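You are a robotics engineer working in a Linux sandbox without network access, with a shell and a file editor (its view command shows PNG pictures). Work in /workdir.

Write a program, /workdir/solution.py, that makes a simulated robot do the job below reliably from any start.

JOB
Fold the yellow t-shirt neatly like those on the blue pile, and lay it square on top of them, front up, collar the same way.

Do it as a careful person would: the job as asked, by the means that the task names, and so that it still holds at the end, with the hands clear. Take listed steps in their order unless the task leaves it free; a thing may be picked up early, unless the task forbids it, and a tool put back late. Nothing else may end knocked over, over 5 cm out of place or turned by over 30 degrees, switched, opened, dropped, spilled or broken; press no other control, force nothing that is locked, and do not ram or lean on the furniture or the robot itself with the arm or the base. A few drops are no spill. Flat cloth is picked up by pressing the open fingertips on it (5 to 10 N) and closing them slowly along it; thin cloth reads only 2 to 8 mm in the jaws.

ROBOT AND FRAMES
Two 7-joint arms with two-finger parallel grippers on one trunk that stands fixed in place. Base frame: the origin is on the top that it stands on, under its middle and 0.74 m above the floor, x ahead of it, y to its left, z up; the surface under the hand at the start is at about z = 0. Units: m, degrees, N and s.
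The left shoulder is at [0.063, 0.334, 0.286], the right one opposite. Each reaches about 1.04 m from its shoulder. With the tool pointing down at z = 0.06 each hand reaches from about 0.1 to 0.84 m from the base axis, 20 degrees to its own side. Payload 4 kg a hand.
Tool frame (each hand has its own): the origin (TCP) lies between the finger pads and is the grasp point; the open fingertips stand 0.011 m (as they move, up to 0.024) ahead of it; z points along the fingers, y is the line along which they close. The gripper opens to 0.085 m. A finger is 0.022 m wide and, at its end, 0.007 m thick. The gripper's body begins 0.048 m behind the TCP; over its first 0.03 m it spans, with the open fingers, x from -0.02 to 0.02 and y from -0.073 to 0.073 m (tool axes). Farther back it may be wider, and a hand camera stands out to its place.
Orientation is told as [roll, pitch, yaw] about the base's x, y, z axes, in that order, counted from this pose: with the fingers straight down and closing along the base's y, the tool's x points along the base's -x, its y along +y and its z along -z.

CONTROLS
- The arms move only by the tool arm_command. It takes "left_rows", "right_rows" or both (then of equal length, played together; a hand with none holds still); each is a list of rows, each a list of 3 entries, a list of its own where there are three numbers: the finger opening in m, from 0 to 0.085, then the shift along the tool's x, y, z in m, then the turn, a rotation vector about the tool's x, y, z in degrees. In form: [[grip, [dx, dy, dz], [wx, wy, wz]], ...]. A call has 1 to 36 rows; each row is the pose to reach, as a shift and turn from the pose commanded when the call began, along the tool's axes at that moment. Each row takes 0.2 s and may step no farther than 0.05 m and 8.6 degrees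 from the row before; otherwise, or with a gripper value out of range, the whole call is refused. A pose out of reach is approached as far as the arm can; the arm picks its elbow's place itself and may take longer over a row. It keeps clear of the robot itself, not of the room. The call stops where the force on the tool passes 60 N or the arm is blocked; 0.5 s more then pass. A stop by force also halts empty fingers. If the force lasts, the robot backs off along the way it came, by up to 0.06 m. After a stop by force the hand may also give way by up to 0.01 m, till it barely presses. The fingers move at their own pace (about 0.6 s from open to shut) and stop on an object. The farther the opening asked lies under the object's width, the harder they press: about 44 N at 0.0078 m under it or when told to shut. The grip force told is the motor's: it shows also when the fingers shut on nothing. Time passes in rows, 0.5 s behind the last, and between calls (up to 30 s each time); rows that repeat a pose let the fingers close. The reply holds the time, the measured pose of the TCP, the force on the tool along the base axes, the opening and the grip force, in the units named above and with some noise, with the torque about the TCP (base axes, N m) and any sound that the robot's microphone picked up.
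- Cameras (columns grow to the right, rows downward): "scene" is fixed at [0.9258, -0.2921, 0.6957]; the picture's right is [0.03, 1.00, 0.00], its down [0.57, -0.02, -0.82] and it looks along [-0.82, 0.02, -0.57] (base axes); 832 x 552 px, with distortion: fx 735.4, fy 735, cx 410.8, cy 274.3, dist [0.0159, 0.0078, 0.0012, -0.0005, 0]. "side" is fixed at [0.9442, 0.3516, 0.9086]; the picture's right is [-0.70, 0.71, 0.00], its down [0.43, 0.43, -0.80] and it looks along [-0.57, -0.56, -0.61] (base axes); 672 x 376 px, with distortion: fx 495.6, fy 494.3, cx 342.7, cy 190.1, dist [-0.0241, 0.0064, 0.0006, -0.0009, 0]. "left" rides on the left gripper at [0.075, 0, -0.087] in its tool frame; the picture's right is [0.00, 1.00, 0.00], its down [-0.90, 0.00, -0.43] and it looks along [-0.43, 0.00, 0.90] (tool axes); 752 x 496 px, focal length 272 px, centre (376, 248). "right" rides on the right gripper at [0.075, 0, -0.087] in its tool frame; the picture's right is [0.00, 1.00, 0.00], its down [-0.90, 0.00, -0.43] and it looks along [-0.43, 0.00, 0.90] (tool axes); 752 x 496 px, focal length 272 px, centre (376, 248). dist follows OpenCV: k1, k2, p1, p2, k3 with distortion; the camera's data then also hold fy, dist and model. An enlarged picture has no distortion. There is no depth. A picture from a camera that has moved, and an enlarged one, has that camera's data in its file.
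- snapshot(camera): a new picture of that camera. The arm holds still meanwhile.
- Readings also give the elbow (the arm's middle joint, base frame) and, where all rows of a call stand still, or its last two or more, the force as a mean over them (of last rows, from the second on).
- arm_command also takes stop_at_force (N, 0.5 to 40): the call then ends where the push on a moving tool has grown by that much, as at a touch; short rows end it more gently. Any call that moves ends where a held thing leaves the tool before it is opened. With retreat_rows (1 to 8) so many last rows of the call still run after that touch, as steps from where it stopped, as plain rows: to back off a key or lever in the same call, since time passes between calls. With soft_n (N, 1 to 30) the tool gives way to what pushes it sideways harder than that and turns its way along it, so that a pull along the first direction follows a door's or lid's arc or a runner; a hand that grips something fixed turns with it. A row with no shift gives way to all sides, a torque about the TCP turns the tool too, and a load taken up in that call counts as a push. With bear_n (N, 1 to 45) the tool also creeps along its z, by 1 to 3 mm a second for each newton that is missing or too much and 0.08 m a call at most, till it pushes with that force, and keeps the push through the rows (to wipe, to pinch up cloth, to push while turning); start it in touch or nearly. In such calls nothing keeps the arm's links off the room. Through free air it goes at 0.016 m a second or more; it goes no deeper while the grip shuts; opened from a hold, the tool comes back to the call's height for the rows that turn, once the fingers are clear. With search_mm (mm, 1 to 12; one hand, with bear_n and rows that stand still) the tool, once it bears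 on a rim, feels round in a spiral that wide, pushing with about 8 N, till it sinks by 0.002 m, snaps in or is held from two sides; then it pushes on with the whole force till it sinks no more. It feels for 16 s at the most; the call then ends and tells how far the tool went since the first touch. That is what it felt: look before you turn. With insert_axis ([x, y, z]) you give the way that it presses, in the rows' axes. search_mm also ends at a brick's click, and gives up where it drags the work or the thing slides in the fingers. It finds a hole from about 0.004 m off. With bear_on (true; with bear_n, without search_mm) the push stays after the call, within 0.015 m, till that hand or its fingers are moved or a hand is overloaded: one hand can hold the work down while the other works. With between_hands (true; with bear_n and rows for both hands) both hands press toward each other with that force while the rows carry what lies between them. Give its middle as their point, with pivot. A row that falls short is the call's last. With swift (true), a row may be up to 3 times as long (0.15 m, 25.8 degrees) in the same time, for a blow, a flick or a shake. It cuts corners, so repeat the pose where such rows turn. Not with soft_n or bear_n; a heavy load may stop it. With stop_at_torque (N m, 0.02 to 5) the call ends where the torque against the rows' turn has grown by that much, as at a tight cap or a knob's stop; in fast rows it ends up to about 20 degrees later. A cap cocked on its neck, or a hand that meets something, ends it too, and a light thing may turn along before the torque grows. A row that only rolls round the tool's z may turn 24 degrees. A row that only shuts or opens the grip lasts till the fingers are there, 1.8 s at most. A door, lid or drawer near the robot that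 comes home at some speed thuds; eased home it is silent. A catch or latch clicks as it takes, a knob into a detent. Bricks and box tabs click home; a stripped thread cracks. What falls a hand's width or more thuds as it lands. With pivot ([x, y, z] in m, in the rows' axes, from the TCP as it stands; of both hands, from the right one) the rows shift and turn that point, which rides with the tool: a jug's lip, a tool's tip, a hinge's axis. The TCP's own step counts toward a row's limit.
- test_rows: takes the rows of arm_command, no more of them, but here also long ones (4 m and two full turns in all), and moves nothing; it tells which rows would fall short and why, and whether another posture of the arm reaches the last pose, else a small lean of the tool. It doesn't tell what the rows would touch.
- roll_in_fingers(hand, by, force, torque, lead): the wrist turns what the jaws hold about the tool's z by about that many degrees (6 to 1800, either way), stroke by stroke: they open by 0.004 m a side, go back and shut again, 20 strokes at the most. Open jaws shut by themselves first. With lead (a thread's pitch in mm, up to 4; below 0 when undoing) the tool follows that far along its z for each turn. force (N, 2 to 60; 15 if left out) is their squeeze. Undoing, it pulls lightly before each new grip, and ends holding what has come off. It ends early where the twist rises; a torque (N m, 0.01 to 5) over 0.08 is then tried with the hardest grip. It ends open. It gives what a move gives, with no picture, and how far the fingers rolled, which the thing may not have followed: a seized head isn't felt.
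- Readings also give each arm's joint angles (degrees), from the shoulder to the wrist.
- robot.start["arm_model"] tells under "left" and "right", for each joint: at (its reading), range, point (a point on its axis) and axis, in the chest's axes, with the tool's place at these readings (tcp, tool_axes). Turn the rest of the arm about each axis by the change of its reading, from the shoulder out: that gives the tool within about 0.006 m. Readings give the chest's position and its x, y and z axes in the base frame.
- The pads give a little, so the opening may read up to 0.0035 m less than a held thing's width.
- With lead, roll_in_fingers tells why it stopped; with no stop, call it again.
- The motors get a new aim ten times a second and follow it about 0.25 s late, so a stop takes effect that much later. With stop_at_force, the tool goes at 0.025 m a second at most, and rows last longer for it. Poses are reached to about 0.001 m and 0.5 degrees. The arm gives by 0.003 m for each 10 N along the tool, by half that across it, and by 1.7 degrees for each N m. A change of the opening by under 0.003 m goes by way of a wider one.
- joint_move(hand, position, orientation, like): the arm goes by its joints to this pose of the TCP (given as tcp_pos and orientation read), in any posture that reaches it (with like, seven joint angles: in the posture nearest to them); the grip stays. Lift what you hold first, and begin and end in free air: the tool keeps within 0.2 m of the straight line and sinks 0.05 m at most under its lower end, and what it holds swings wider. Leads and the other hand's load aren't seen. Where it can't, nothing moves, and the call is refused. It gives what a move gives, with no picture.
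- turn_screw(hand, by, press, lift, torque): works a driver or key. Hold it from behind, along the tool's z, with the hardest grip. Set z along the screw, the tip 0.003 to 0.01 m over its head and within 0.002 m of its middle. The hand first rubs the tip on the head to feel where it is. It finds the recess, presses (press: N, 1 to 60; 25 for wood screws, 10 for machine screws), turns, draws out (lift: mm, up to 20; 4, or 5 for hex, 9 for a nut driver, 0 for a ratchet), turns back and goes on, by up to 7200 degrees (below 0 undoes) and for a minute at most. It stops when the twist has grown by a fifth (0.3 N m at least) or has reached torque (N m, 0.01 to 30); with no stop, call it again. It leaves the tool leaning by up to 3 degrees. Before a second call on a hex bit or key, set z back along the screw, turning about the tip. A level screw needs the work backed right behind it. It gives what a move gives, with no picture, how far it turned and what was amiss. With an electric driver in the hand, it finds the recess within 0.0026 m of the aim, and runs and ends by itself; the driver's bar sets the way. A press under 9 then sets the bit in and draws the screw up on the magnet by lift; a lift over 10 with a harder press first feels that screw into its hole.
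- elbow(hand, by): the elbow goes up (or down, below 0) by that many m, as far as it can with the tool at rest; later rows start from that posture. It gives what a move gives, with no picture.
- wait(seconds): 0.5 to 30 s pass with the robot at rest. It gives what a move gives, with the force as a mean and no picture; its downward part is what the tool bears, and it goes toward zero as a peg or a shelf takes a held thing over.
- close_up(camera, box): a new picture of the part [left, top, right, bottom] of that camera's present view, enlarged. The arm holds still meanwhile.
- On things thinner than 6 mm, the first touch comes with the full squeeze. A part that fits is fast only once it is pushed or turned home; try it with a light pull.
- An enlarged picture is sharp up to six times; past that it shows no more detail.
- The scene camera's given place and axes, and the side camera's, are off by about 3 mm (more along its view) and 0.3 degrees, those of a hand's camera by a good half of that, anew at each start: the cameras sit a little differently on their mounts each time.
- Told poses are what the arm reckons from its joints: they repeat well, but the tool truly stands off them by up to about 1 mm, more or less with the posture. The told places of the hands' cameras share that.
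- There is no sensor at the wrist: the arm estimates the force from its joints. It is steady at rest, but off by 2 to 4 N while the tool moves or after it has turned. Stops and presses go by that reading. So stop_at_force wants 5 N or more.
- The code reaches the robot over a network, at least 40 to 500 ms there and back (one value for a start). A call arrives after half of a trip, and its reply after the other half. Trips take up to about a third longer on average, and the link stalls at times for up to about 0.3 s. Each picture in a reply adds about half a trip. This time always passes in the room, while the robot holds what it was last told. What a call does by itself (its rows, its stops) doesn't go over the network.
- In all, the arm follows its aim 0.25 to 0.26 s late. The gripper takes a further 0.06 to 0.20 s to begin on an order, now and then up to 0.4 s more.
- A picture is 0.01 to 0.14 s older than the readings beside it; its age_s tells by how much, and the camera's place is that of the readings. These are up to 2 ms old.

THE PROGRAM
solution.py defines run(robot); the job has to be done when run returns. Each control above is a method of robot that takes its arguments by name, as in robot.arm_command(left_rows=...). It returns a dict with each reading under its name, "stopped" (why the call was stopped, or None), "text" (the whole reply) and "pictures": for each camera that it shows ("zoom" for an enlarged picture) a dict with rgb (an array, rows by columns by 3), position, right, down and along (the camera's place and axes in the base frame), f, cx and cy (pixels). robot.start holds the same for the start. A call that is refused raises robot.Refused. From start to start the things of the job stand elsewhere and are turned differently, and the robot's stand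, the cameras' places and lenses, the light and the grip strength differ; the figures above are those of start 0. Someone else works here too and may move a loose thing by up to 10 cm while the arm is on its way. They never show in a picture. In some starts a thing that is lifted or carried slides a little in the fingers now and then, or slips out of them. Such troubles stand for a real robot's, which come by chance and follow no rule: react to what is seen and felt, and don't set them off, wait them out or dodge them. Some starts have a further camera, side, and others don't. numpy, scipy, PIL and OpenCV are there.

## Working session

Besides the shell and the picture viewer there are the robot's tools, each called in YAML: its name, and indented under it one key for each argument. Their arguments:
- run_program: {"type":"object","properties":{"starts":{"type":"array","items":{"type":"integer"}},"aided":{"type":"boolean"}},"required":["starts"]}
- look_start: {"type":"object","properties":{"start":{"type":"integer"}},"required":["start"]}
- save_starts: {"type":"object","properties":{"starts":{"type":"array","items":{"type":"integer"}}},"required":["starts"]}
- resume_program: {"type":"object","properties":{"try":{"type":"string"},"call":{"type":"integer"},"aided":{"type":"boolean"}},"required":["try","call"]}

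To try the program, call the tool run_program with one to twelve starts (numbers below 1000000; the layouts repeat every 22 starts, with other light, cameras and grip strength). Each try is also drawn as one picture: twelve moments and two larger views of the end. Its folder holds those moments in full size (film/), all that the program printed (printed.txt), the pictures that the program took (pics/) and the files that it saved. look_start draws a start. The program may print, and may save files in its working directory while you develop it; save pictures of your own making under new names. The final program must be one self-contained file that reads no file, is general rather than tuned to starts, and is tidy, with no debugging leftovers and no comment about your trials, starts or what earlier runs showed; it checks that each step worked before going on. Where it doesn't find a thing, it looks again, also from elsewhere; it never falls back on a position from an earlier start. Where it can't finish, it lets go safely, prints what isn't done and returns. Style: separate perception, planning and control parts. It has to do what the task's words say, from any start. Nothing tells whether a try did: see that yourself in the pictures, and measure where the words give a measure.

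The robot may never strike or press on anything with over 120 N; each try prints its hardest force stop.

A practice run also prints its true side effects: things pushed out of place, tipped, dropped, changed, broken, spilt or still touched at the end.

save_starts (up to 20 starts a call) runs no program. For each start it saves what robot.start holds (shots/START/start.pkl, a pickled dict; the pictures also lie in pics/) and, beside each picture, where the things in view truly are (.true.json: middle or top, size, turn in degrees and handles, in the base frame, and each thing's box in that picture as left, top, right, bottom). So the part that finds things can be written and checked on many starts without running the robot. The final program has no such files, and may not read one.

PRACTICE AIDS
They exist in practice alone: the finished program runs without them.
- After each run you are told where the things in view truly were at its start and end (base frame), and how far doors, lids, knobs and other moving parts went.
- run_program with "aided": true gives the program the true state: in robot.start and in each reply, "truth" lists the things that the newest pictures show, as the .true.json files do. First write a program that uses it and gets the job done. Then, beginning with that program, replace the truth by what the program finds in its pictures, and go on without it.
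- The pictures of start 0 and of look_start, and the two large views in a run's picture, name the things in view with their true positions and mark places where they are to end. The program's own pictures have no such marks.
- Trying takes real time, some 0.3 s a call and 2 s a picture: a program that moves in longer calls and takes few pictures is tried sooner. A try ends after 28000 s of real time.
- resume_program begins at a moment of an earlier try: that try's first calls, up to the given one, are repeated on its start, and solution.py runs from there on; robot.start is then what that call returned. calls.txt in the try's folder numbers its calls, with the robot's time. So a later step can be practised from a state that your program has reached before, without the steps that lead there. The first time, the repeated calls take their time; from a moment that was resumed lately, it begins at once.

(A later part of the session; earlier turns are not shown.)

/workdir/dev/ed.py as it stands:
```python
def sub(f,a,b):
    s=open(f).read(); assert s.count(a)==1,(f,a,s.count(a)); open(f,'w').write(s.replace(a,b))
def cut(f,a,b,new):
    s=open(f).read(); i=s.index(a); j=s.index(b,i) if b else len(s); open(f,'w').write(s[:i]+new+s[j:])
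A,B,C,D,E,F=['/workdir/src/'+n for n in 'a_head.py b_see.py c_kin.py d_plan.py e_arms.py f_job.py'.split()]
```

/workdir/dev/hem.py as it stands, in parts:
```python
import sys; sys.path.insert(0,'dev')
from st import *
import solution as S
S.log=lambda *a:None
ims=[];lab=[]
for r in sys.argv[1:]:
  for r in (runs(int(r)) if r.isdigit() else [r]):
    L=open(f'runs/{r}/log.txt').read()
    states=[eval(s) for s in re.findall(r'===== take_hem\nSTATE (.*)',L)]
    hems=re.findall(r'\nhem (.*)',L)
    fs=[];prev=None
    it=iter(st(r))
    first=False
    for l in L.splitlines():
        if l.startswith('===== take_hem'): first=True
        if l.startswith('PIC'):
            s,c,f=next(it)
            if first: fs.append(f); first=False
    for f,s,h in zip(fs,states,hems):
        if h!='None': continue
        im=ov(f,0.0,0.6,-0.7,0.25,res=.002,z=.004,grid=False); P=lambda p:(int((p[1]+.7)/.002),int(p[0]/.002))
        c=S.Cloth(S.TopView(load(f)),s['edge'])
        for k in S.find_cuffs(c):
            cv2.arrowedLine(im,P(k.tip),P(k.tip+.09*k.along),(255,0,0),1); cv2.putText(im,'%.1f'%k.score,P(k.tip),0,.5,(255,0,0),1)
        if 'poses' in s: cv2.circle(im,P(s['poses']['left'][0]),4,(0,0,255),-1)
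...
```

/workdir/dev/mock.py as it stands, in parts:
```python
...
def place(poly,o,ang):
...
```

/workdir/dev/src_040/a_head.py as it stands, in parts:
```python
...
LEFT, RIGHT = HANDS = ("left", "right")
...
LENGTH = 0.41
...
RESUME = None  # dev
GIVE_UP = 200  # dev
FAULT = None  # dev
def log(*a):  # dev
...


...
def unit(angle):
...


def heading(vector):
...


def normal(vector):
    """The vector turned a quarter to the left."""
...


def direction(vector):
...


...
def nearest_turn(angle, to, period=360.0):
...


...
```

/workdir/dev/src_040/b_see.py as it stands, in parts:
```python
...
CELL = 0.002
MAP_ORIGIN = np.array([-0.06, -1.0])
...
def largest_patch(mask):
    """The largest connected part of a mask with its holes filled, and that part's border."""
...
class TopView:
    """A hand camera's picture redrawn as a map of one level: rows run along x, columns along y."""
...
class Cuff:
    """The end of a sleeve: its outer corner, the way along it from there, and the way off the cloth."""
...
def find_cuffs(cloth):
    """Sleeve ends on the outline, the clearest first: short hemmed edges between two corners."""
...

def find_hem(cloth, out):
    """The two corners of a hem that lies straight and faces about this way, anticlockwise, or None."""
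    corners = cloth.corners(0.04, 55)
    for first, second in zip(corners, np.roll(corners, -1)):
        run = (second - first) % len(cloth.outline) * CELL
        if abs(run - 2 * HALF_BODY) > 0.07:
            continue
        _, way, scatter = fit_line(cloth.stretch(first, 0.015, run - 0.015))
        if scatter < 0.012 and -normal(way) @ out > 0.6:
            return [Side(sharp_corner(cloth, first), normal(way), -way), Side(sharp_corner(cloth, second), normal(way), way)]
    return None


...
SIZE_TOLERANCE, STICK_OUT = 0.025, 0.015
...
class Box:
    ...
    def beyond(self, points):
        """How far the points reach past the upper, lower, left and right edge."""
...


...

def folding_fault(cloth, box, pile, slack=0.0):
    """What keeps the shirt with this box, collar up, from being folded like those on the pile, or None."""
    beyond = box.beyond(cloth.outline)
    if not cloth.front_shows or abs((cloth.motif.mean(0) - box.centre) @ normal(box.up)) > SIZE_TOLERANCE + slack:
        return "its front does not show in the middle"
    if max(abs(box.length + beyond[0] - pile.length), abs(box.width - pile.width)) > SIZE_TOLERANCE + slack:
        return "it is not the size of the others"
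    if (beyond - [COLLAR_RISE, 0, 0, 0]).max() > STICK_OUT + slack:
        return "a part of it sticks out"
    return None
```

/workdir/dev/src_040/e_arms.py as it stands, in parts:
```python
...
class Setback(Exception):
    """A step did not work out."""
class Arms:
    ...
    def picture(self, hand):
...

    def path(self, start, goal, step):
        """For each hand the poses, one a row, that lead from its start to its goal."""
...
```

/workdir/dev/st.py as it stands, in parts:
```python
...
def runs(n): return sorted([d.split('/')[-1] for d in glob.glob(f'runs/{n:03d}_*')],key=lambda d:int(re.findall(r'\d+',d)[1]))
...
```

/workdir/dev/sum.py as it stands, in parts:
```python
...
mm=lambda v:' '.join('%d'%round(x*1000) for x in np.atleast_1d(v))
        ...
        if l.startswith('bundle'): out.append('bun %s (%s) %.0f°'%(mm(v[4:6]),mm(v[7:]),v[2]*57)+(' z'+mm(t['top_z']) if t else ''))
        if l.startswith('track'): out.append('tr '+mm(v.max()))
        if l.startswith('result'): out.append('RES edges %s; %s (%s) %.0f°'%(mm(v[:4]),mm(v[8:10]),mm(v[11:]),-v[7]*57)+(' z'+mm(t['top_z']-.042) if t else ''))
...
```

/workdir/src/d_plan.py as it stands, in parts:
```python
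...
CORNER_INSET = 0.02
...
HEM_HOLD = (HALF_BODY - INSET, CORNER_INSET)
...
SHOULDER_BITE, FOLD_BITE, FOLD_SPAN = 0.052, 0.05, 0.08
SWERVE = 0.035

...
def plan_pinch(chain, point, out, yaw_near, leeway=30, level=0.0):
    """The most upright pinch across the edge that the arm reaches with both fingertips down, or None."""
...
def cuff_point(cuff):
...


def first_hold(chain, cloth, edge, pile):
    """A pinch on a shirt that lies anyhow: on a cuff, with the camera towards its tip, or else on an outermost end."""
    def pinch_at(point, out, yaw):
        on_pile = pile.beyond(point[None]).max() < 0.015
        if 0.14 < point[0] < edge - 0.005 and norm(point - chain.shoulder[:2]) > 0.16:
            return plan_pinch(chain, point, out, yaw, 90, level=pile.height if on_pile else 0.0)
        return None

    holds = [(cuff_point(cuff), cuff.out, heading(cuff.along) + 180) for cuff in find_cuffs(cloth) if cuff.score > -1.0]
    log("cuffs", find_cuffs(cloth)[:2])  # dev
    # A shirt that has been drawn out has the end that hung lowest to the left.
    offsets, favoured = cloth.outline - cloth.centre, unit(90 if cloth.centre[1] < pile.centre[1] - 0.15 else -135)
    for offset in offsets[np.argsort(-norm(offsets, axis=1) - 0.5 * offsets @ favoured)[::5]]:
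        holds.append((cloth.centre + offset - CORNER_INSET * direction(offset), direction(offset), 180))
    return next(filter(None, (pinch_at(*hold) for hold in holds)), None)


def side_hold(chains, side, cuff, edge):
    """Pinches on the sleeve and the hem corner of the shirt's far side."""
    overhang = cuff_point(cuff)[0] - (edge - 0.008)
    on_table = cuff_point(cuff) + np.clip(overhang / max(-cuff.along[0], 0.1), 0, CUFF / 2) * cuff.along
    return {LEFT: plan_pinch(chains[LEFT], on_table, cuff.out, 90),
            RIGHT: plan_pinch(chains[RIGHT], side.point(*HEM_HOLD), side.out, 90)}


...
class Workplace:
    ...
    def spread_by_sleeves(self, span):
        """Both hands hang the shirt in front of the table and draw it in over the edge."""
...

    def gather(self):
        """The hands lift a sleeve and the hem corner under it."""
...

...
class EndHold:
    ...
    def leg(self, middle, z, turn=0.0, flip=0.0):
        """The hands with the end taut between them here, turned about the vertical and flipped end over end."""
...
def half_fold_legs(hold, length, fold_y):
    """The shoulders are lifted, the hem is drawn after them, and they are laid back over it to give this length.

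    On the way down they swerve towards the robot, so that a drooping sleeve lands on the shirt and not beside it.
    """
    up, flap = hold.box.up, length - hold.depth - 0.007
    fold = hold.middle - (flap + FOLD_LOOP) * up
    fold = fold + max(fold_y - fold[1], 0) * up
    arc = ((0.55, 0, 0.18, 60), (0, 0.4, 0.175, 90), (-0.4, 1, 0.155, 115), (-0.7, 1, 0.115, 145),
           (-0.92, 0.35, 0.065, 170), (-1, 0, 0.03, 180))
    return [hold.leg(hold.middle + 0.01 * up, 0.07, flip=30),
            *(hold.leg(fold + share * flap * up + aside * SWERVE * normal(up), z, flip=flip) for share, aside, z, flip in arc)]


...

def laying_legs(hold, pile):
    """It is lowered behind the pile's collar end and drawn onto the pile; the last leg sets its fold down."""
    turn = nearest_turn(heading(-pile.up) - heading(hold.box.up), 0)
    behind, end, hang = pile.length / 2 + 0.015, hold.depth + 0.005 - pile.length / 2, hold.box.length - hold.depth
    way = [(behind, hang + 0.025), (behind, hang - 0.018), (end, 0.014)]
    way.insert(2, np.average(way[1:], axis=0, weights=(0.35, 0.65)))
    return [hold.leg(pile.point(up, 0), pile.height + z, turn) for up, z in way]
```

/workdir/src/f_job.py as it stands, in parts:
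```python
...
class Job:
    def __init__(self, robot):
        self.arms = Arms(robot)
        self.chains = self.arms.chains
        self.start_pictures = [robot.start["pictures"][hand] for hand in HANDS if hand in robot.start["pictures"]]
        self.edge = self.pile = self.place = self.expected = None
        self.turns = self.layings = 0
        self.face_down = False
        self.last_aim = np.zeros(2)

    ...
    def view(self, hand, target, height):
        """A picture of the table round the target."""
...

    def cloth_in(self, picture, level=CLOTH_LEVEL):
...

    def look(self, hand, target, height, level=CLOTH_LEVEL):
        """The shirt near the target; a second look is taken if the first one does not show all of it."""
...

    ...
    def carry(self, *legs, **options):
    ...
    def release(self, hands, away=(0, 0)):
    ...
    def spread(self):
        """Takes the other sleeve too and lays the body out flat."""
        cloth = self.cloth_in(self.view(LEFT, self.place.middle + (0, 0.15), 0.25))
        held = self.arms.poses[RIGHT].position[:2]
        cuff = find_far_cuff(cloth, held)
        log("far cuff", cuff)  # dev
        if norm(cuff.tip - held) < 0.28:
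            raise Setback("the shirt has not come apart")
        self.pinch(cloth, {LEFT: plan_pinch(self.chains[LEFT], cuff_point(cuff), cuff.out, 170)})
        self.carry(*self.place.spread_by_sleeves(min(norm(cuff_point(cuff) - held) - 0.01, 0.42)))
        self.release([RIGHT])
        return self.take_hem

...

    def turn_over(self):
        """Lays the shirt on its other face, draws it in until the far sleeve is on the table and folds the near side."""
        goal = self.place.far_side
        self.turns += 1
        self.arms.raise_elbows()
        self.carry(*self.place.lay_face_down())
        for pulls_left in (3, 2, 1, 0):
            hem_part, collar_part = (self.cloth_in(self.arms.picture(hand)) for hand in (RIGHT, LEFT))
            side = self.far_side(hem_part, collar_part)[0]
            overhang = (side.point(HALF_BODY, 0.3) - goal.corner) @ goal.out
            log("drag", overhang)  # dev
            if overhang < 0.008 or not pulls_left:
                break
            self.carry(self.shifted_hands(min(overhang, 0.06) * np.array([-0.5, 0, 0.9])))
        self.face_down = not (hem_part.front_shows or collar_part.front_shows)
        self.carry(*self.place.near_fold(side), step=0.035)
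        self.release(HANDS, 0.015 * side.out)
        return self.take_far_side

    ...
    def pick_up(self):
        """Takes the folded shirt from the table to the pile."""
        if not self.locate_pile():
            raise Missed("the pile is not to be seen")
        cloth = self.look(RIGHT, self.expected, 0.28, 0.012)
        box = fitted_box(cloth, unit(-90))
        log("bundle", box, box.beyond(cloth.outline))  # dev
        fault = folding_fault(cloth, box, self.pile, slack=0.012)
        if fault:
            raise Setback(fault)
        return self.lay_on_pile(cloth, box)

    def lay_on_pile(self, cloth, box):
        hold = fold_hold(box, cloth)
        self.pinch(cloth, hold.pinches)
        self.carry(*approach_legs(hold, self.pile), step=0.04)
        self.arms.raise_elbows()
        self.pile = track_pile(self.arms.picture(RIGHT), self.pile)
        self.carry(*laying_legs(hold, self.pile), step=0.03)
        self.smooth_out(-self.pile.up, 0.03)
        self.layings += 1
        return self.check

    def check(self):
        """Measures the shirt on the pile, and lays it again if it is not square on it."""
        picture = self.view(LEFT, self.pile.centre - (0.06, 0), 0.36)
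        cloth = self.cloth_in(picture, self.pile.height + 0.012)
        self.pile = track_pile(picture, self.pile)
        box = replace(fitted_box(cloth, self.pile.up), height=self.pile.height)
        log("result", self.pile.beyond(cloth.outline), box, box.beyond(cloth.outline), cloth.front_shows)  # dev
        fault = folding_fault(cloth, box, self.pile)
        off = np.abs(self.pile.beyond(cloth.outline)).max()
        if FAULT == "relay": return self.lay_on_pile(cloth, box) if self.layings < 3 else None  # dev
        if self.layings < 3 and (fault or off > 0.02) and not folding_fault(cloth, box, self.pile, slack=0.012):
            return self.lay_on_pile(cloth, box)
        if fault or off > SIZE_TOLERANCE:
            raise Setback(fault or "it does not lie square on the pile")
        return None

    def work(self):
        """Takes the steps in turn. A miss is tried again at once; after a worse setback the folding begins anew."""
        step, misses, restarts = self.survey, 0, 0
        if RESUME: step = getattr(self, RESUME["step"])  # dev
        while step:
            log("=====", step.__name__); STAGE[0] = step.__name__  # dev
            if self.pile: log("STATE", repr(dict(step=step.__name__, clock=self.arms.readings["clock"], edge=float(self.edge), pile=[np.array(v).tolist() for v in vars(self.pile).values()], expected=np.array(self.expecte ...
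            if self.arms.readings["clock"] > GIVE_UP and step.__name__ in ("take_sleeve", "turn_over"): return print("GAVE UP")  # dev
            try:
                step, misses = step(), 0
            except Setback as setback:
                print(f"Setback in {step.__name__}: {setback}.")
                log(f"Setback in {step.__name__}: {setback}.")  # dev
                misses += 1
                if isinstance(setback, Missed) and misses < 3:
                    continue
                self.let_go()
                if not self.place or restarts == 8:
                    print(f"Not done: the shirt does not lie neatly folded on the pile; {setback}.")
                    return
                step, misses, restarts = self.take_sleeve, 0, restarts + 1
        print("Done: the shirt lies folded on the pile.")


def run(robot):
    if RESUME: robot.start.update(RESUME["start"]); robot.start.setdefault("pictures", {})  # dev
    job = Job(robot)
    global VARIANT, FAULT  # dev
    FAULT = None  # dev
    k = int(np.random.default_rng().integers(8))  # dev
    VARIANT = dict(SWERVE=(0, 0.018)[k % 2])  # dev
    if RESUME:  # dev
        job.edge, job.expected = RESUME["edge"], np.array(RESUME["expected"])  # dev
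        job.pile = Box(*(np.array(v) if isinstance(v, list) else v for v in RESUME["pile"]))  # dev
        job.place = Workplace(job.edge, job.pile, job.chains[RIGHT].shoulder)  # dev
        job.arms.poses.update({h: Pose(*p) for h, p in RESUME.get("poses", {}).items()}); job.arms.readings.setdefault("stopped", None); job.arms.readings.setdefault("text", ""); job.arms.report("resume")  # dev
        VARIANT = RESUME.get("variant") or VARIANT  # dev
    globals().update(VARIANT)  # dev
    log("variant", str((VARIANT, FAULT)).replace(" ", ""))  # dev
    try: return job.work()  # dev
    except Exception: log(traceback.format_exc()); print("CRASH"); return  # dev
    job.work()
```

View /workdir/dev/m.png

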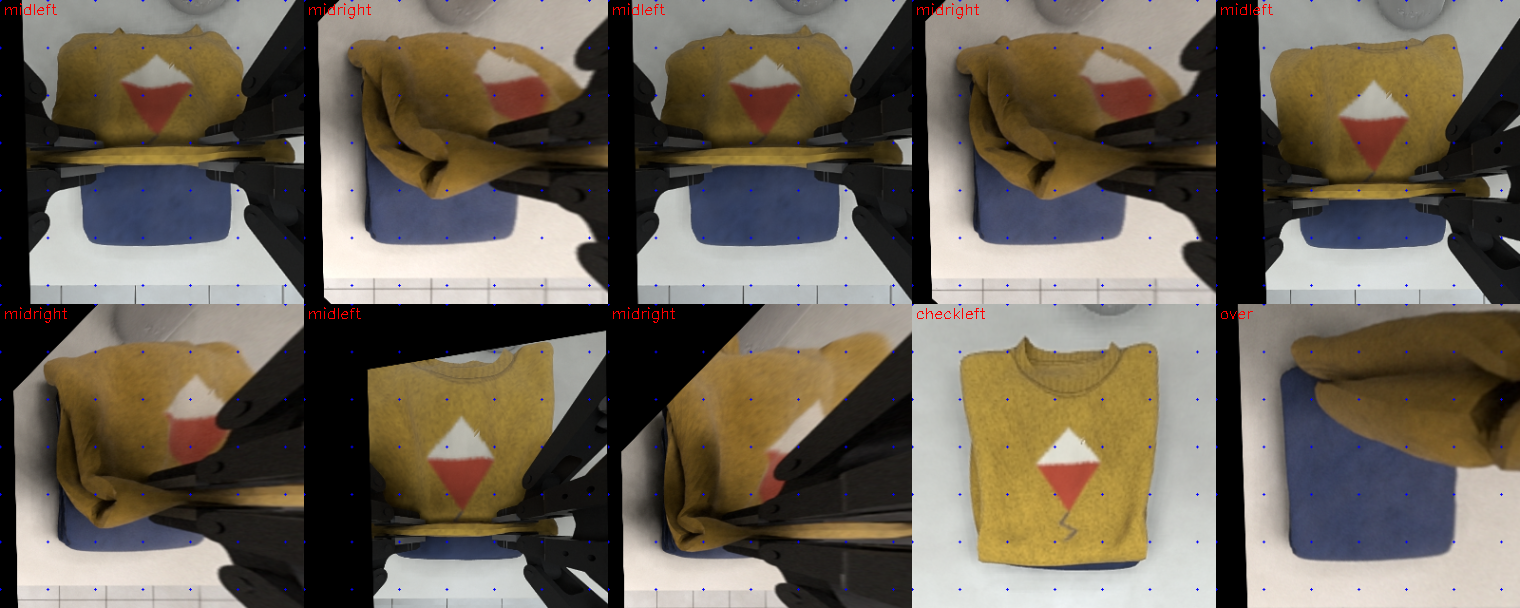

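```bash
cd /workdir && python3 - <<'EOF'
import sys; sys.path.insert(0,'dev')
from st import *
num=lambda s:np.array([float(x) for x in re.findall(r'-?\d+\.\d*(?:e-?\d+)?',s)])
R=[]
for n,fl in((37,.002),(40,0)):
  for r in runs(n):
    L=open(f'runs/{r}/log.txt').read()
    if '\nresult' not in L: continue
    s=num(re.findall(r'\nstrip (.*)',L)[0]); p=re.findall(r'\nstrip .*\npinch (.*)',L)[0]
    pts=np.array([num(x) for x in re.findall(r'point=array\((.*?)\)',p)]); hem=s[:2]-s[2:4]*s[4]/2
    b=num(re.findall(r'\nbundle (.*)',L)[0]); f=num(re.findall(r'\nresult (.*)',L)[0])
    R.append([s[4],(pts.mean(0)-hem)@s[2:4],b[4]+fl,.229+f[0]+f[1]+fl,f[8]+fl])
R=np.array(R)*1000; print(R.mean(0),R.std(0)); print(np.corrcoef(R.T).round(2))
for i in(0,1): k=np.polyfit(R[:,i],R[:,3],1); print(k,(R[:,3]-np.polyval(k,R[:,i])).std())
EOF
cat > dev/e5.py <<'EOF'
import sys; sys.path.insert(0,'dev')
from ed import *
sub(B,'def find_hem(','''def find_free_cuff(cloth):
    """The sleeve's end that trails last of a shirt drawn in over the table's edge; failing a cuff, its last corner."""
    corner = cloth.outline[np.argmax(cloth.outline[:, 0])]
    for cuff in find_cuffs(cloth):
        if cuff.score > -0.5 and cuff.tip[0] > corner[0] - 0.1:
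            return cuff
    return Cuff(corner, unit(135), unit(45), -np.inf)


def find_hem(''')
sub(B,'def folding_fault(','''def collar_offset(picture, pile):
    """How far to the left of the pile's middle line the collar end of the shirt on it lies."""
    points = MAP_ORIGIN + CELL * np.argwhere(largest_patch(TopView(picture, pile.height + 0.012).yellow)[0]) - pile.centre
    left = points[points @ pile.up > pile.length / 2 - 0.06] @ normal(pile.up)
    log("collar", *(np.array([left.min(), left.max()]) if len(left) else ()))  # dev
    return (left.min() + left.max()) / 2 if len(left) and abs(np.ptp(left) - pile.width) < 0.05 else 0.0


def folding_fault(''')
cut(D,'def first_hold','def side_hold','''def cuff_spot(cuff, yaw_near=180):
    """Where to take a cuff: the point, the way off the cloth, and the yaw that looks towards its tip."""
    return cuff_point(cuff), cuff.out, nearest_turn(heading(-cuff.along), yaw_near)


def end_spots(cloth, origin, favoured=(0, 0)):
    """Spots on the cloth's outline, beginning with those farthest from the origin and in the favoured direction."""
    offsets = cloth.outline - origin
    return [(origin + offset - CORNER_INSET * direction(offset), direction(offset), 180)
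            for offset in offsets[np.argsort(-norm(offsets, axis=1) - offsets @ favoured)[::5]]]


def pinch_among(chain, spots, edge, pile):
    """A pinch on the first of the spots that the arm reaches, or None."""
    for point, out, yaw in spots:
        if 0.14 < point[0] < edge - 0.005 and norm(point - chain.shoulder[:2]) > 0.16:
            on_pile = pile.beyond(point[None]).max() < 0.015
            pinch = plan_pinch(chain, point, out, yaw, 90, level=pile.height if on_pile else 0.0)
            if pinch:
                return pinch
    return None


def first_hold(chain, cloth, edge, pile):
    """A pinch on a shirt that lies anyhow: on a cuff, or else on an outermost end."""
    cuffs = [cuff_spot(cuff) for cuff in find_cuffs(cloth) if cuff.score > -1.0]
    log("cuffs", find_cuffs(cloth)[:2])  # dev
    # A shirt that has been drawn out has the end that hung lowest to the left.
    favoured = unit(90 if cloth.centre[1] < pile.centre[1] - 0.15 else -135) / 2
    return pinch_among(chain, cuffs + end_spots(cloth, cloth.centre, favoured), edge, pile)


def sleeves_hold(chains, cloth, cuff, edge, pile):
    """Pinches on a cuff that points to the left and on the end farthest from it, which is at the other sleeve.

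    The left hand starts turned far to the left, so that the sleeve stays untwisted when the shirt swings over.
    """
    return {LEFT: pinch_among(chains[LEFT], [cuff_spot(cuff, 330)], edge, pile),
            RIGHT: pinch_among(chains[RIGHT], end_spots(cloth, cuff.tip, (0, -0.2)), edge, pile)}


''')
sub(D,'SWERVE = 0.035','SWERVE = 0.015')
sub(D,'length - hold.depth - 0.007','length + hold.box.length - LENGTH - hold.depth - 0.015')
cut(D,'def laying_legs',None,'''def laying_legs(hold, pile, skew):
    """It is lowered behind the pile's collar end and drawn onto the pile; the last leg sets its fold down.

    The way makes up for a collar end that hangs this far to the left of the fold.
    """
    length = hold.box.length
    aim = replace(pile, centre=pile.point(0, -0.6 * skew), up=direction(length * pile.up - 0.8 * skew * normal(pile.up)))
    turn = nearest_turn(heading(-aim.up) - heading(hold.box.up), 0)
    touching = np.array([length / 2 + 0.012, length - hold.depth - 0.018])
    lying = np.array([hold.depth + 0.007 - length / 2, 0.014])
    return [hold.leg(aim.point(up, 0), pile.height + z, turn)
            for up, z in (touching + (0, 0.043), touching, lying + 0.14 * (touching - lying), lying)]
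''')
cut(F,'        self.carry(*self.place.spread_by_sleeves','    def turn_over','''        self.spreads = 0
        return self.lay_flat()

    def lay_flat(self):
        span = norm(self.arms.poses[LEFT].fingertips - self.arms.poses[RIGHT].fingertips)
        self.carry(*self.place.spread_by_sleeves(np.clip(span - 0.01, 0.2, 0.42)))
        self.release([RIGHT])
        self.spreads += 1
        return self.take_hem

    def take_hem(self):
        """Takes the hem corner under the held sleeve."""
        cloth = self.cloth_in(self.view(RIGHT, self.place.middle + (0.08, 0), 0.28))
        hem = find_hem(cloth, unit(0))
        log("hem", hem)  # dev
        if not hem or norm(hem[1].corner - self.arms.poses[LEFT].position[:2]) < 0.13:
            return self.change_hold(cloth)
        self.pinch(cloth, {RIGHT: plan_pinch(self.chains[RIGHT], hem[1].point(*HEM_HOLD), hem[1].out, 180)})
        self.carry(self.place.gather())
        self.turns = 0
        return self.turn_over

    def change_hold(self, cloth):
        """A shirt that hung by a sleeve and a hem corner shows its free sleeve, pointing to the hand that had the hem."""
        if self.spreads > 4:
            raise Setback("the hem does not lie straight")
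        cuff = find_free_cuff(cloth)
        log("free cuff", cuff)  # dev
        if cuff.out[1] > 0:
            self.release([LEFT])
            return self.take_both_sleeves
        self.pinch(cloth, {RIGHT: plan_pinch(self.chains[RIGHT], cuff_point(cuff), cuff.out, 180)})
        return self.lay_flat()

    def take_both_sleeves(self):
        """Takes the shirt anew by its free sleeve and the end opposite, and lays it out again."""
        cloth = self.look(RIGHT, self.place.middle + (0.05, 0), 0.36)
        self.pinch(cloth, sleeves_hold(self.chains, cloth, find_free_cuff(cloth), self.edge, self.pile))
        return self.lay_flat()

''')
sub(F,'self.turns = self.layings = 0','self.spreads = self.turns = self.layings = 0')
sub(F,'folding_fault(cloth, box, self.pile, slack=0.012)\n        if fault','folding_fault(cloth, box, self.pile, slack=0.025)\n        if fault')
sub(F,'''        self.carry(*laying_legs(hold, self.pile), step=0.03)
''','''        skew = 0.0
        for tries_left in (2, 1, 0):
            *lowering, setting_down = laying_legs(hold, self.pile, skew)
            self.carry(*lowering, step=0.03)
            offset = collar_offset(self.arms.picture(LEFT), self.pile)
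            if abs(offset) < 0.005 or not tries_left:
                break
            self.carry(*lowering[-2::-1], step=0.03)
            skew = np.clip(skew + offset, -0.025, 0.025)
        self.carry(setting_down, step=0.03)
''')
sub(F,'if self.layings < 3 and (fault or off > 0.02) and not folding_fault(cloth, box, self.pile, slack=0.012):','if not fault and off > SIZE_TOLERANCE and self.layings < 3:')
sub(F,'''        if fault or off > SIZE_TOLERANCE:
''','''        if FAULT == "check" and not hasattr(self, "faulted"): fault = self.faulted = "test"  # dev
        if fault or off > SIZE_TOLERANCE:
''')
sub(F,'''                step, misses = step(), 0
''','''                if FAULT == step.__name__ != "check" and not hasattr(self, "faulted"): self.faulted = 1; raise Setback("test")  # dev
                step, misses = step(), 0
''')
sub(F,'VARIANT = dict(SWERVE=(0, 0.018)[k % 2])','VARIANT = {}; FAULT = ("check", "check", "check", "check", "fold_in_half", "fold_in_half", "take_far_side", "turn_over")[k]')
sub(A,'GIVE_UP = 200','GIVE_UP = 380')
EOF
python3 dev/e5.py && python3 build.py && python3 dev/mock.py 9 17 0 4 | tail -22
python3 - <<'EOF'
import sys; sys.path.insert(0,'/workdir/dev')
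from ed import *
sub('/workdir/dev/sum.py',"        if l.startswith('track')","        if l.startswith('collar'): out.append('col '+mm([v.mean(),np.ptp(v)]) if len(v) else 'col -')\n        if l.startswith('free cuff'): out.append('free %.1f %s'%(v[5],l.split('score=')[1][:4]))\n        if l.startswith('track') and v.max()>.008")
EOF
```

```text
[419.17143994 393.01702033 231.22370827 231.72727273 221.16662982] [ 3.73773523  4.50163662  6.3852354  10.21666116  9.54175555]
[[ 1.    0.93 -0.67 -0.71 -0.7 ]
 [ 0.93  1.   -0.75 -0.77 -0.74]
 [-0.67 -0.75  1.    0.78  0.85]
 [-0.71 -0.77  0.78  1.    0.95]
 [-0.7  -0.74  0.85  0.95  1.  ]]
[  -1.93120293 1041.23238428] 7.230210678098469
[ -1.74564902 917.79705019] 6.528984519037591
1426 lines
Setback in check: test.
Done: the shirt lies folded on the pile.
9 t=280 {('fold_in_half', 'table'): 0.026, ('pick_up', 'arms'): 0.018}
Setback in fold_in_half: test.
Done: the shirt lies folded on the pile.
17 t=224 {('pick_up', 'arms'): 0.018}
Setback in check: test.
Done: the shirt lies folded on the pile.
0 t=277 {('fold_in_half', 'arms'): 0.03, ('fold_in_half', 'table'): 0.026, ('pick_up', 'arms'): 0.018}
Setback in check: test.
Done: the shirt lies folded on the pile.
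4 t=277 {('pick_up', 'arms'): 0.017}
```

run_program:
  starts: [220,221,223,224,226,227,229,230,233,235,237,240]
  aided: true

```text
start 220: the program ran to its end; ended at 245 s after 107 calls; force stops 0; side effects: none; picture: runs/042_start220/film.png
truly, at the start (base frame, m): yellow t-shirt middle [0.286, -0.251, 0.035], its own corners (two of the hem, then the upper outer ends) [[0.33, -0.236, 0.003], [0.288, -0.239, 0.001], [0.225, -0.191, 0.001], [0.328, -0.347, 0.001]], the middle of its top edge [0.237, -0.277, 0.007], 21% lying open; folded blue t-shirt middle [0.339, 0.125, 0.031], turned 91.0 degrees; folded blue t-shirt middle [0.34, 0.134, 0.01], turned 89.0 degrees
truly, at the end (base frame, m): yellow t-shirt middle [0.354, 0.124, 0.056], its own corners (two of the hem, then the upper outer ends) [[0.302, 0.105, 0.054], [0.307, 0.144, 0.048], [0.278, 0.104, 0.06], [0.315, 0.07, 0.054]], the middle of its top edge [0.237, 0.116, 0.043], 28% lying open; folded blue t-shirt middle [0.342, 0.125, 0.031], turned 91.0 degrees; folded blue t-shirt middle [0.343, 0.134, 0.01], turned 89.0 degrees
Setback in take_far_side: test.
Done: the shirt lies folded on the pile.

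start 221: the program ran to its end; ended at 315 s after 169 calls; force stops 0; side effects: none; picture: runs/042_start221/film.png
truly, at the start (base frame, m): yellow t-shirt middle [0.3, -0.295, 0.035], its own corners (two of the hem, then the upper outer ends) [[0.346, -0.299, 0.003], [0.307, -0.284, 0.001], [0.269, -0.216, 0.001], [0.299, -0.4, 0.001]], the middle of its top edge [0.245, -0.299, 0.007], 21% lying open; folded blue t-shirt middle [0.289, 0.125, 0.031], turned 91.0 degrees; folded blue t-shirt middle [0.29, 0.133, 0.01], turned 89.0 degrees
truly, at the end (base frame, m): yellow t-shirt middle [0.299, 0.126, 0.055], its own corners (two of the hem, then the upper outer ends) [[0.225, 0.083, 0.055], [0.232, 0.147, 0.055], [0.235, 0.107, 0.061], [0.267, 0.069, 0.055]], the middle of its top edge [0.181, 0.116, 0.043], 28% lying open; folded blue t-shirt middle [0.291, 0.125, 0.031], turned 91.0 degrees; folded blue t-shirt middle [0.292, 0.134, 0.01], turned 89.0 degrees
Setback in fold_in_half: test.
Setback in take_both_sleeves: the way to the shirt is blocked: the hands would meet.
Setback in take_both_sleeves: the way to the shirt is blocked: the hands would meet.
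Setback in take_both_sleeves: the way to the shirt is blocked: the hands would meet.
Done: the shirt lies folded on the pile.

start 223: the program ran to its end; ended at 259 s after 110 calls; force stops 0; side effects: none; picture: runs/042_start223/film.png
truly, at the start (base frame, m): yellow t-shirt middle [0.292, -0.099, 0.035], its own corners (two of the hem, then the upper outer ends) [[0.334, -0.079, 0.003], [0.293, -0.086, 0.001], [0.225, -0.046, 0.001], [0.344, -0.19, 0.001]], the middle of its top edge [0.246, -0.13, 0.007], 21% lying open
truly, at the end (base frame, m): yellow t-shirt middle [0.297, 0.277, 0.054], its own corners (two of the hem, then the upper outer ends) [[0.231, 0.243, 0.059], [0.209, 0.303, 0.057], [0.249, 0.264, 0.052], [0.234, 0.243, 0.055]], the middle of its top edge [0.188, 0.286, 0.043], 28% lying open; folded blue t-shirt middle [0.291, 0.275, 0.031], turned 91.0 degrees; folded blue t-shirt middle [0.291, 0.284, 0.01], turned 89.0 degrees
Setback in take_far_side: test.
Done: the shirt lies folded on the pile.

start 224: the program ran to its end; ended at 480 s after 201 calls; force stops 0; side effects: none; picture: runs/042_start224/film.png
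truly, at the start (base frame, m): yellow t-shirt middle [0.26, -0.254, 0.035], its own corners (two of the hem, then the upper outer ends) [[0.305, -0.243, 0.003], [0.263, -0.241, 0.001], [0.205, -0.188, 0.001], [0.292, -0.353, 0.001]], the middle of its top edge [0.209, -0.275, 0.007], 21% lying open; folded blue t-shirt middle [0.239, 0.075, 0.031], turned 91.0 degrees; folded blue t-shirt middle [0.24, 0.083, 0.01], turned 89.0 degrees
truly, at the end (base frame, m): yellow t-shirt middle [0.257, 0.077, 0.055], its own corners (two of the hem, then the upper outer ends) [[0.185, 0.049, 0.052], [0.179, 0.074, 0.06], [0.198, 0.046, 0.069], [0.206, 0.018, 0.051]], the middle of its top edge [0.147, 0.083, 0.043], 27% lying open; folded blue t-shirt middle [0.243, 0.075, 0.031], turned 92.0 degrees; folded blue t-shirt middle [0.243, 0.083, 0.01], turned 89.0 degrees
Setback in check: test.
Setback in take_sleeve: the shirt seems to have moved.
Setback in turn_over: the shirt does not lie flat.
Done: the shirt lies folded on the pile.

start 226: the program ran to its end; ended at 390 s after 191 calls; force stops 0; side effects: te shirt is still touched; picture: runs/042_start226/film.png
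truly, at the start (base frame, m): yellow t-shirt middle [0.261, -0.32, 0.035], its own corners (two of the hem, then the upper outer ends) [[0.305, -0.334, 0.003], [0.27, -0.311, 0.001], [0.248, -0.236, 0.001], [0.238, -0.422, 0.001]], the middle of its top edge [0.206, -0.312, 0.007], 21% lying open; folded blue t-shirt middle [0.339, 0.025, 0.031], turned 91.0 degrees; folded blue t-shirt middle [0.34, 0.033, 0.01], turned 89.0 degrees
truly, at the end (base frame, m): yellow t-shirt middle [0.381, -0.219, 0.172], its own corners (two of the hem, then the upper outer ends) [[0.381, -0.29, 0.002], [0.391, -0.284, 0.01], [0.518, -0.348, 0.272], [0.386, -0.129, 0.174]], the middle of its top edge [0.365, -0.15, 0.341], 20% lying open; folded blue t-shirt middle [0.359, 0.034, 0.031], turned 90.0 degrees; folded blue t-shirt middle [0.35, 0.039, 0.01], turned 89.0 degrees
Setback in check: test.
Setback in take_sleeve: the pinch failed: the shirt slipped out of the fingers.
Setback in take_sleeve: the pinch failed: the shirt slipped out of the fingers.
Setback in take_sleeve: the pinch failed: the shirt slipped out of the fingers.
Setback in take_sleeve: the pinch failed: the shirt slipped out of the fingers.
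Setback in take_hem: the shirt is not where it should be.
Setback in take_sleeve: a move ended early (out of reach).
GAVE UP

start 227: the program ran to its end; ended at 385 s after 177 calls; force stops 0; side effects: none; picture: runs/042_start227/film.png
truly, at the start (base frame, m): yellow t-shirt middle [0.324, -0.065, 0.035], its own corners (two of the hem, then the upper outer ends) [[0.368, -0.052, 0.003], [0.327, -0.052, 0.001], [0.267, 0.0, 0.001], [0.358, -0.163, 0.001]], the middle of its top edge [0.273, -0.087, 0.007], 21% lying open; folded blue t-shirt middle [0.339, 0.325, 0.031], turned 91.0 degrees; folded blue t-shirt middle [0.34, 0.334, 0.01], turned 89.0 degrees
truly, at the end (base frame, m): yellow t-shirt middle [0.253, -0.101, 0.021], its own corners (two of the hem, then the upper outer ends) [[0.274, -0.08, 0.001], [0.247, 0.078, 0.037], [0.351, -0.029, 0.007], [0.234, -0.19, 0.049]], the middle of its top edge [0.218, -0.115, 0.044], 24% lying open; folded blue t-shirt middle [0.339, 0.325, 0.031], turned 91.0 degrees; folded blue t-shirt middle [0.34, 0.334, 0.01], turned 89.0 degrees
Setback in fold_in_half: test.
Setback in take_far_side: the far sleeve does not lie spread out.
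Setback in take_hem: the shirt is not where it should be.
GAVE UP

start 229: the program ran to its end; ended at 386 s after 162 calls; force stops 0; side effects: none; picture: runs/042_start229/film.png
truly, at the start (base frame, m): yellow t-shirt middle [0.298, -0.066, 0.035], its own corners (two of the hem, then the upper outer ends) [[0.339, -0.044, 0.003], [0.298, -0.053, 0.001], [0.228, -0.017, 0.001], [0.355, -0.154, 0.001]], the middle of its top edge [0.254, -0.1, 0.006], 20% lying open; folded blue t-shirt middle [0.289, 0.275, 0.031], turned 91.0 degrees
truly, at the end (base frame, m): yellow t-shirt middle [0.28, 0.243, 0.051], its own corners (two of the hem, then the upper outer ends) [[0.243, 0.244, 0.051], [0.237, 0.257, 0.051], [0.22, 0.195, 0.056], [0.22, 0.199, 0.043]], the middle of its top edge [0.17, 0.239, 0.004], 28% lying open; folded blue t-shirt middle [0.292, 0.275, 0.031], turned 90.0 degrees; folded blue t-shirt middle [0.291, 0.284, 0.01], turned 89.0 degrees
Setback in check: test.
Setback in take_sleeve: the shirt seems to have moved.
Setback in take_sleeve: the pinch failed: the shirt slipped out of the fingers.
Setback in take_sleeve: the pinch failed: the shirt slipped out of the fingers.
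Setback in take_sleeve: the pinch failed: the shirt slipped out of the fingers.
Setback in take_sleeve: the pinch failed: the shirt slipped out of the fingers.
Setback in take_sleeve: the pinch failed: the shirt slipped out of the fingers.
Setback in take_sleeve: the pinch failed: the shirt slipped out of the fingers.
Setback in take_sleeve: the pinch failed: the shirt slipped out of the fingers.
Setback in take_sleeve: the pinch failed: the shirt slipped out of the fingers.
Setback in take_sleeve: the pinch failed: the shirt slipped out of the fingers.
GAVE UP

start 230: the program ran to its end; ended at 434 s after 209 calls; force stops 0; side effects: none; picture: runs/042_start230/film.png
truly, at the start (base frame, m): yellow t-shirt middle [0.323, -0.243, 0.035], its own corners (two of the hem, then the upper outer ends) [[0.369, -0.249, 0.003], [0.331, -0.233, 0.001], [0.296, -0.162, 0.001], [0.317, -0.348, 0.001]], the middle of its top edge [0.268, -0.244, 0.007], 21% lying open; folded blue t-shirt middle [0.289, 0.175, 0.031], turned 91.0 degrees; folded blue t-shirt middle [0.29, 0.183, 0.01], turned 89.0 degrees
truly, at the end (base frame, m): yellow t-shirt middle [0.295, 0.171, 0.054], its own corners (two of the hem, then the upper outer ends) [[0.207, 0.145, 0.051], [0.194, 0.198, 0.047], [0.235, 0.146, 0.07], [0.268, 0.096, 0.052]], the middle of its top edge [0.188, 0.172, 0.047], 27% lying open; folded blue t-shirt middle [0.293, 0.175, 0.031], turned 92.0 degrees; folded blue t-shirt middle [0.293, 0.183, 0.01], turned 89.0 degrees
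Setback in fold_in_half: test.
Setback in take_hem: the shirt is not where it should be.
Setback in take_far_side: the far sleeve does not lie spread out.
Done: the shirt lies folded on the pile.

start 233: the program ran to its end; ended at 390 s after 173 calls; force stops 0; side effects: te shirt is still touched; picture: runs/042_start233/film.png
truly, at the start (base frame, m): yellow t-shirt middle [0.317, -0.266, 0.035], its own corners (two of the hem, then the upper outer ends) [[0.357, -0.243, 0.003], [0.316, -0.253, 0.001], [0.245, -0.219, 0.001], [0.376, -0.352, 0.001]], the middle of its top edge [0.274, -0.301, 0.007], 21% lying open; folded blue t-shirt middle [0.289, 0.075, 0.031], turned 91.0 degrees; folded blue t-shirt middle [0.29, 0.083, 0.01], turned 89.0 degrees
truly, at the end (base frame, m): yellow t-shirt middle [0.332, -0.197, 0.138], its own corners (two of the hem, then the upper outer ends) [[0.465, -0.354, 0.002], [0.466, -0.315, 0.285], [0.258, -0.109, 0.323], [0.22, -0.266, 0.008]], the middle of its top edge [0.301, -0.167, 0.128], 18% lying open; folded blue t-shirt middle [0.289, 0.075, 0.031], turned 91.0 degrees; folded blue t-shirt middle [0.29, 0.083, 0.01], turned 89.0 degrees
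Setback in turn_over: test.
Setback in take_hem: the shirt is not where it should be.
Setback in take_hem: the shirt is not where it should be.
GAVE UP

start 235: the program ran to its end; ended at 387 s after 188 calls; force stops 0; side effects: none; picture: runs/042_start235/film.png
truly, at the start (base frame, m): yellow t-shirt middle [0.277, -0.287, 0.035], its own corners (two of the hem, then the upper outer ends) [[0.322, -0.276, 0.003], [0.28, -0.274, 0.001], [0.223, -0.221, 0.001], [0.309, -0.386, 0.001]], the middle of its top edge [0.226, -0.308, 0.007], 20% lying open; folded blue t-shirt middle [0.289, 0.125, 0.031], turned 91.0 degrees; folded blue t-shirt middle [0.29, 0.133, 0.01], turned 89.0 degrees
truly, at the end (base frame, m): yellow t-shirt middle [0.266, 0.105, 0.053], its own corners (two of the hem, then the upper outer ends) [[0.21, 0.111, 0.054], [0.204, 0.137, 0.045], [0.189, 0.076, 0.054], [0.219, 0.027, 0.037]], the middle of its top edge [0.163, 0.092, 0.004], 27% lying open; folded blue t-shirt middle [0.293, 0.126, 0.031], turned 91.0 degrees; folded blue t-shirt middle [0.292, 0.133, 0.01], turned 89.0 degrees
Setback in check: test.
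Setback in take_sleeve: the shirt seems to have moved.
Setback in take_sleeve: the pinch failed: the shirt slipped out of the fingers.
Setback in take_sleeve: the pinch failed: the shirt slipped out of the fingers.
Setback in take_sleeve: the pinch failed: the shirt slipped out of the fingers.
Setback in take_sleeve: the pinch failed: the shirt slipped out of the fingers.
Setback in take_sleeve: the shirt seems to have moved.
Setback in take_sleeve: the pinch failed: the shirt slipped out of the fingers.
Setback in take_sleeve: the pinch failed: the shirt slipped out of the fingers.
Setback in take_sleeve: the pinch failed: the shirt slipped out of the fingers.
Setback in take_sleeve: the pinch failed: the shirt slipped out of the fingers.
GAVE UP

start 237: the program ran to its end; ended at 394 s after 169 calls; force stops 0; side effects: te shirt is still touched; picture: runs/042_start237/film.png
truly, at the start (base frame, m): yellow t-shirt middle [0.248, -0.251, 0.035], its own corners (two of the hem, then the upper outer ends) [[0.293, -0.239, 0.003], [0.251, -0.238, 0.001], [0.192, -0.186, 0.001], [0.281, -0.35, 0.001]], the middle of its top edge [0.197, -0.272, 0.007], 21% lying open
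truly, at the end (base frame, m): yellow t-shirt middle [0.194, -0.293, 0.011], its own corners (two of the hem, then the upper outer ends) [[0.38, -0.463, 0.018], [0.187, -0.497, 0.012], [0.045, -0.227, 0.024], [0.385, -0.142, 0.002]], the middle of its top edge [0.158, -0.225, 0.002], 63% lying open; folded blue t-shirt middle [0.239, 0.175, 0.031], turned 91.0 degrees; folded blue t-shirt middle [0.24, 0.183, 0.01], turned 89.0 degrees
Setback in fold_in_half: test.
Setback in take_both_sleeves: a move ended early (out of reach).
Setback in take_both_sleeves: a move ended early (out of reach).
Setback in turn_over: a move ended early (out of reach).
GAVE UP

start 240: the program ran to its end; ended at 444 s after 200 calls; force stops 0; side effects: te shirt is still touched; picture: runs/042_start240/film.png
truly, at the start (base frame, m): yellow t-shirt middle [0.308, -0.371, 0.035], its own corners (two of the hem, then the upper outer ends) [[0.354, -0.373, 0.003], [0.315, -0.36, 0.001], [0.275, -0.292, 0.001], [0.31, -0.475, 0.001]], the middle of its top edge [0.253, -0.376, 0.007], 21% lying open; folded blue t-shirt middle [0.289, 0.025, 0.031], turned 91.0 degrees; folded blue t-shirt middle [0.29, 0.033, 0.01], turned 89.0 degrees
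truly, at the end (base frame, m): yellow t-shirt middle [0.303, -0.225, 0.146], its own corners (two of the hem, then the upper outer ends) [[0.465, -0.373, 0.28], [0.408, -0.378, 0.002], [0.162, -0.242, 0.013], [0.283, -0.159, 0.341]], the middle of its top edge [0.256, -0.091, 0.12], 23% lying open; folded blue t-shirt middle [0.289, 0.025, 0.031], turned 91.0 degrees; folded blue t-shirt middle [0.29, 0.033, 0.01], turned 89.0 degrees
Setback in turn_over: test.
Setback in turn_over: the shirt does not lie flat.
Setback in take_hem: the hem does not lie straight.
GAVE UP
```

```bash
cd /workdir; cp -r src dev/src_042; python3 dev/sum.py 42; python3 dev/hem.py 42
```

```text
220 | ({},'take_far_side') | !Setback in take_far_side: test. | half 81 91 | strip 418 171 | bun 233 167 (11 1 6 6) 5° z41 | !NOTE ['left hand out of reach, approached as far as the arm can: row 1'] | col -1 186 | RES edges 0 6 -3 3; 225 177 (11 4 5 5) -2° z39
221 | ({},'fold_in_half') | half 92 100 | !Setback in fold_in_half: test. | free 0.0 0.18 | !Setback in take_both_sleeves: the way to the shirt is blocked: the hands would meet. | !Setback in take_both_sleeves: the way to the shirt is blocked: the hands would meet. | !Setback in take_both_sleeves: the way to the shirt is blocked: the hands would meet. | !NOTE ['right hand out of reach, approached as far as the arm can: row 1'] | !NOTE ['left hand out of reach, approached as far as the arm can: row 1'] | !NOTE ['left hand out of reach, approached as far as the arm can: row 1'] | half 85 97 | strip 418 179 | bun 221 184 (9 2 0 3) 2° z40 | !NOTE ['left hand out of reach, approached as far as the arm can: row 1'] | col -4 197 | RES edges 5 -3 0 6; 219 186 (8 1 2 4) -1° z35
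223 | ({},'take_far_side') | !Setback in take_far_side: test. | half 77 91 | strip 403 182 | bun 222 195 (9 1 2 0) 3° z44 | !NOTE ['left hand out of reach, approached as far as the arm can: row 1'] | col -7 194 | col -1 197 | RES edges 0 -7 1 18; 212 195 (14 3 4 5) -3° z39
224 | ({},'check') | half 87 94 | strip 419 180 | bun 231 186 (9 3 2 4) 2° z39 | !NOTE ['left hand out of reach, approached as far as the arm can: row 1'] | col 1 194 | RES edges -2 9 -2 3; 225 183 (11 3 3 4) -0° z37 | !Setback in check: test. | !Setback in take_sleeve: the shirt seems to have moved. | free 0.7 -inf | !NOTE ['left hand out of reach, approached as far as the arm can: row 1'] | !Setback in turn_over: the shirt does not lie flat. | !NOTE ['right hand out of reach, approached as far as the arm can: row 1'] | !NOTE ['left hand out of reach, approached as far as the arm can: row 1'] | half 83 95 | strip 420 176 | bun 222 188 (9 1 1 1) 3° z37 | col -4 190 | RES edges -10 2 -1 13; 216 186 (6 2 2 9) -1° z34
226 | ({},'check') | half 91 99 | strip 419 180 | bun 241 186 (9 1 1 1) 3° z33 | col -1 194 | RES edges 7 6 -7 7; 236 184 (7 3 3 4) 1° z33 | !Setback in check: test. | !Setback in take_sleeve: the pinch failed: the shirt slipped out of the fingers. | !Setback in take_sleeve: the pinch failed: the shirt slipped out of the fingers. | !Setback in take_sleeve: the pinch failed: the shirt slipped out of the fingers. | !Setback in take_sleeve: the pinch failed: the shirt slipped out of the fingers. | !NOTE ['right hand out of reach, approached as far as the arm can: row 1'] | !Setback in take_hem: the shirt is not where it should be. | !NOTE ['right hand out of reach, approached as far as the arm can: row 1 (row 1: joint 1 at | !Setback in take_sleeve: a move ended early (out of reach). | !NOTE ['right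 hand out of reach, approached as far as the arm can: row 1'] | !NOTE ['right hand out of reach, approached as far as the arm can: row 34 (row 34: joint 1 
227 | ({},'fold_in_half') | half 94 97 | !Setback in fold_in_half: test. | !Setback in take_far_side: the far sleeve does not lie spread out. | !NOTE ['left hand out of reach, approached as far as the arm can: row 1'] | free 0.7 -inf | !NOTE ['left hand out of reach, approached as far as the arm can: row 1'] | free 0.7 -inf | !NOTE ['left hand out of reach, approached as far as the arm can: row 1'] | free 1.0 -0.1 | free 0.7 -inf | !Setback in take_hem: the shirt is not where it should be.
229 | ({},'check') | half 84 93 | strip 424 173 | bun 235 176 (12 1 0 2) 5° z43 | col 5 185 | RES edges -3 5 -2 -2; 219 180 (15 3 1 3) -2° z35 | !Setback in check: test. | !Setback in take_sleeve: the shirt seems to have moved. | !Setback in take_sleeve: the pinch failed: the shirt slipped out of the fingers. | !Setback in take_sleeve: the pinch failed: the shirt slipped out of the fingers. | !Setback in take_sleeve: the pinch failed: the shirt slipped out of the fingers. | !Setback in take_sleeve: the pinch failed: the shirt slipped out of the fingers. | !Setback in take_sleeve: the pinch failed: the shirt slipped out of the fingers. | !Setback in take_sleeve: the pinch failed: the shirt slipped out of the fingers. | !Setback in take_sleeve: the pinch failed: the shirt slipped out of the fingers. | !Setback in take_sleeve: the pinch failed: the shirt slipped out of the fingers. | !Setback in take_sleeve: the pinch failed: the shirt slipped out of the fingers.
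230 | ({},'fold_in_half') | half 86 91 | !Setback in fold_in_half: test. | !NOTE ['left hand out of reach, approached as far as the arm can: row 1'] | !Setback in take_hem: the shirt is not where it should be. | !NOTE ['left hand out of reach, approached as far as the arm can: row 1'] | free -1.0 0.45 | !Setback in take_far_side: the far sleeve does not lie spread out. | !NOTE ['left hand out of reach, approached as far as the arm can: row 1'] | half 65 87 | !NOTE ['left hand out of reach, approached as far as the arm can: row 1'] | half 93 94 | strip 420 172 | bun 219 184 (6 1 1 3) 6° z36 | !NOTE ['left hand out of reach, approached as far as the arm can: row 1'] | col -11 195 | col 0 196 | RES edges 2 -9 3 6; 213 189 (8 1 6 5) -1° z34
233 | ({},'turn_over') | !Setback in turn_over: test. | free 0.7 0.38 | free 0.7 -inf | !Setback in take_hem: the shirt is not where it should be. | !Setback in take_hem: the shirt is not where it should be. | free 0.7 -inf | free 0.7 -inf | free 0.9 0.14
235 | ({},'check') | half 63 91 | half 82 93 | half 88 97 | strip 420 174 | bun 218 180 (16 0 25 3) 6° z40 | !NOTE ['left hand out of reach, approached as far as the arm can: row 1'] | col -1 192 | RES edges 11 -9 -1 15; 216 179 (8 2 9 10) -5° z37 | !Setback in check: test. | !Setback in take_sleeve: the shirt seems to have moved. | !Setback in take_sleeve: the pinch failed: the shirt slipped out of the fingers. | !Setback in take_sleeve: the pinch failed: the shirt slipped out of the fingers. | !Setback in take_sleeve: the pinch failed: the shirt slipped out of the fingers. | !Setback in take_sleeve: the pinch failed: the shirt slipped out of the fingers. | !Setback in take_sleeve: the shirt seems to have moved. | !Setback in take_sleeve: the pinch failed: the shirt slipped out of the fingers.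 | !Setback in take_sleeve: the pinch failed: the shirt slipped out of the fingers. | !Setback in take_sleeve: the pinch failed: the shirt slipped out of the fingers. | !Setback in take_sleeve: the pinch failed: the shirt slipped out of the fingers.
237 | ({},'fold_in_half') | half 90 98 | !Setback in fold_in_half: test. | !NOTE ['left hand out of reach, approached as far as the arm can: row 1'] | free 0.7 -inf | !NOTE ["right hand out of reach, approached as far as the arm can: row 29 (row 29: the arm  | !Setback in take_both_sleeves: a move ended early (out of reach). | free 0.9 0.34 | !NOTE ["right hand out of reach, approached as far as the arm can: row 29 (row 29: the arm  | !Setback in take_both_sleeves: a move ended early (out of reach). | free -1.0 0.49 | !NOTE ['left hand out of reach, approached as far as the arm can: row 3 (row 3: the arm wou | !Setback in turn_over: a move ended early (out of reach). | !NOTE ['left hand out of reach, approached as far as the arm can: row 2 (row 2: the arm wou
240 | ({},'turn_over') | !Setback in turn_over: test. | free 0.7 -inf | !Setback in turn_over: the shirt does not lie flat. | free 0.8 0.46 | free 0.7 -inf | free 0.8 0.24 | free 0.7 -inf | !Setback in take_hem: the hem does not lie straight. | free 0.7 -infTraceback (most recent call last):
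  File "/workdir/dev/hem.py", line 23, in <module>
    for k in S.find_cuffs(c):
             ~~~~~~~~~~~~^^^
  File "/workdir/solution.py", line 276, in find_cuffs
    corners, bends = cloth.corners(0.016, 45), cloth.bends(0.016)
                     ~~~~~~~~~~~~~^^^^^^^^^^^
  File "/workdir/solution.py", line 243, in corners
    bends = self.bends(leg)
  File "/workdir/solution.py", line 238, in bends
    before = self.outline - np.roll(self.outline, count, 0)
             ^^^^^^^^^^^^
AttributeError: 'Cloth' object has no attribute 'outline'
```

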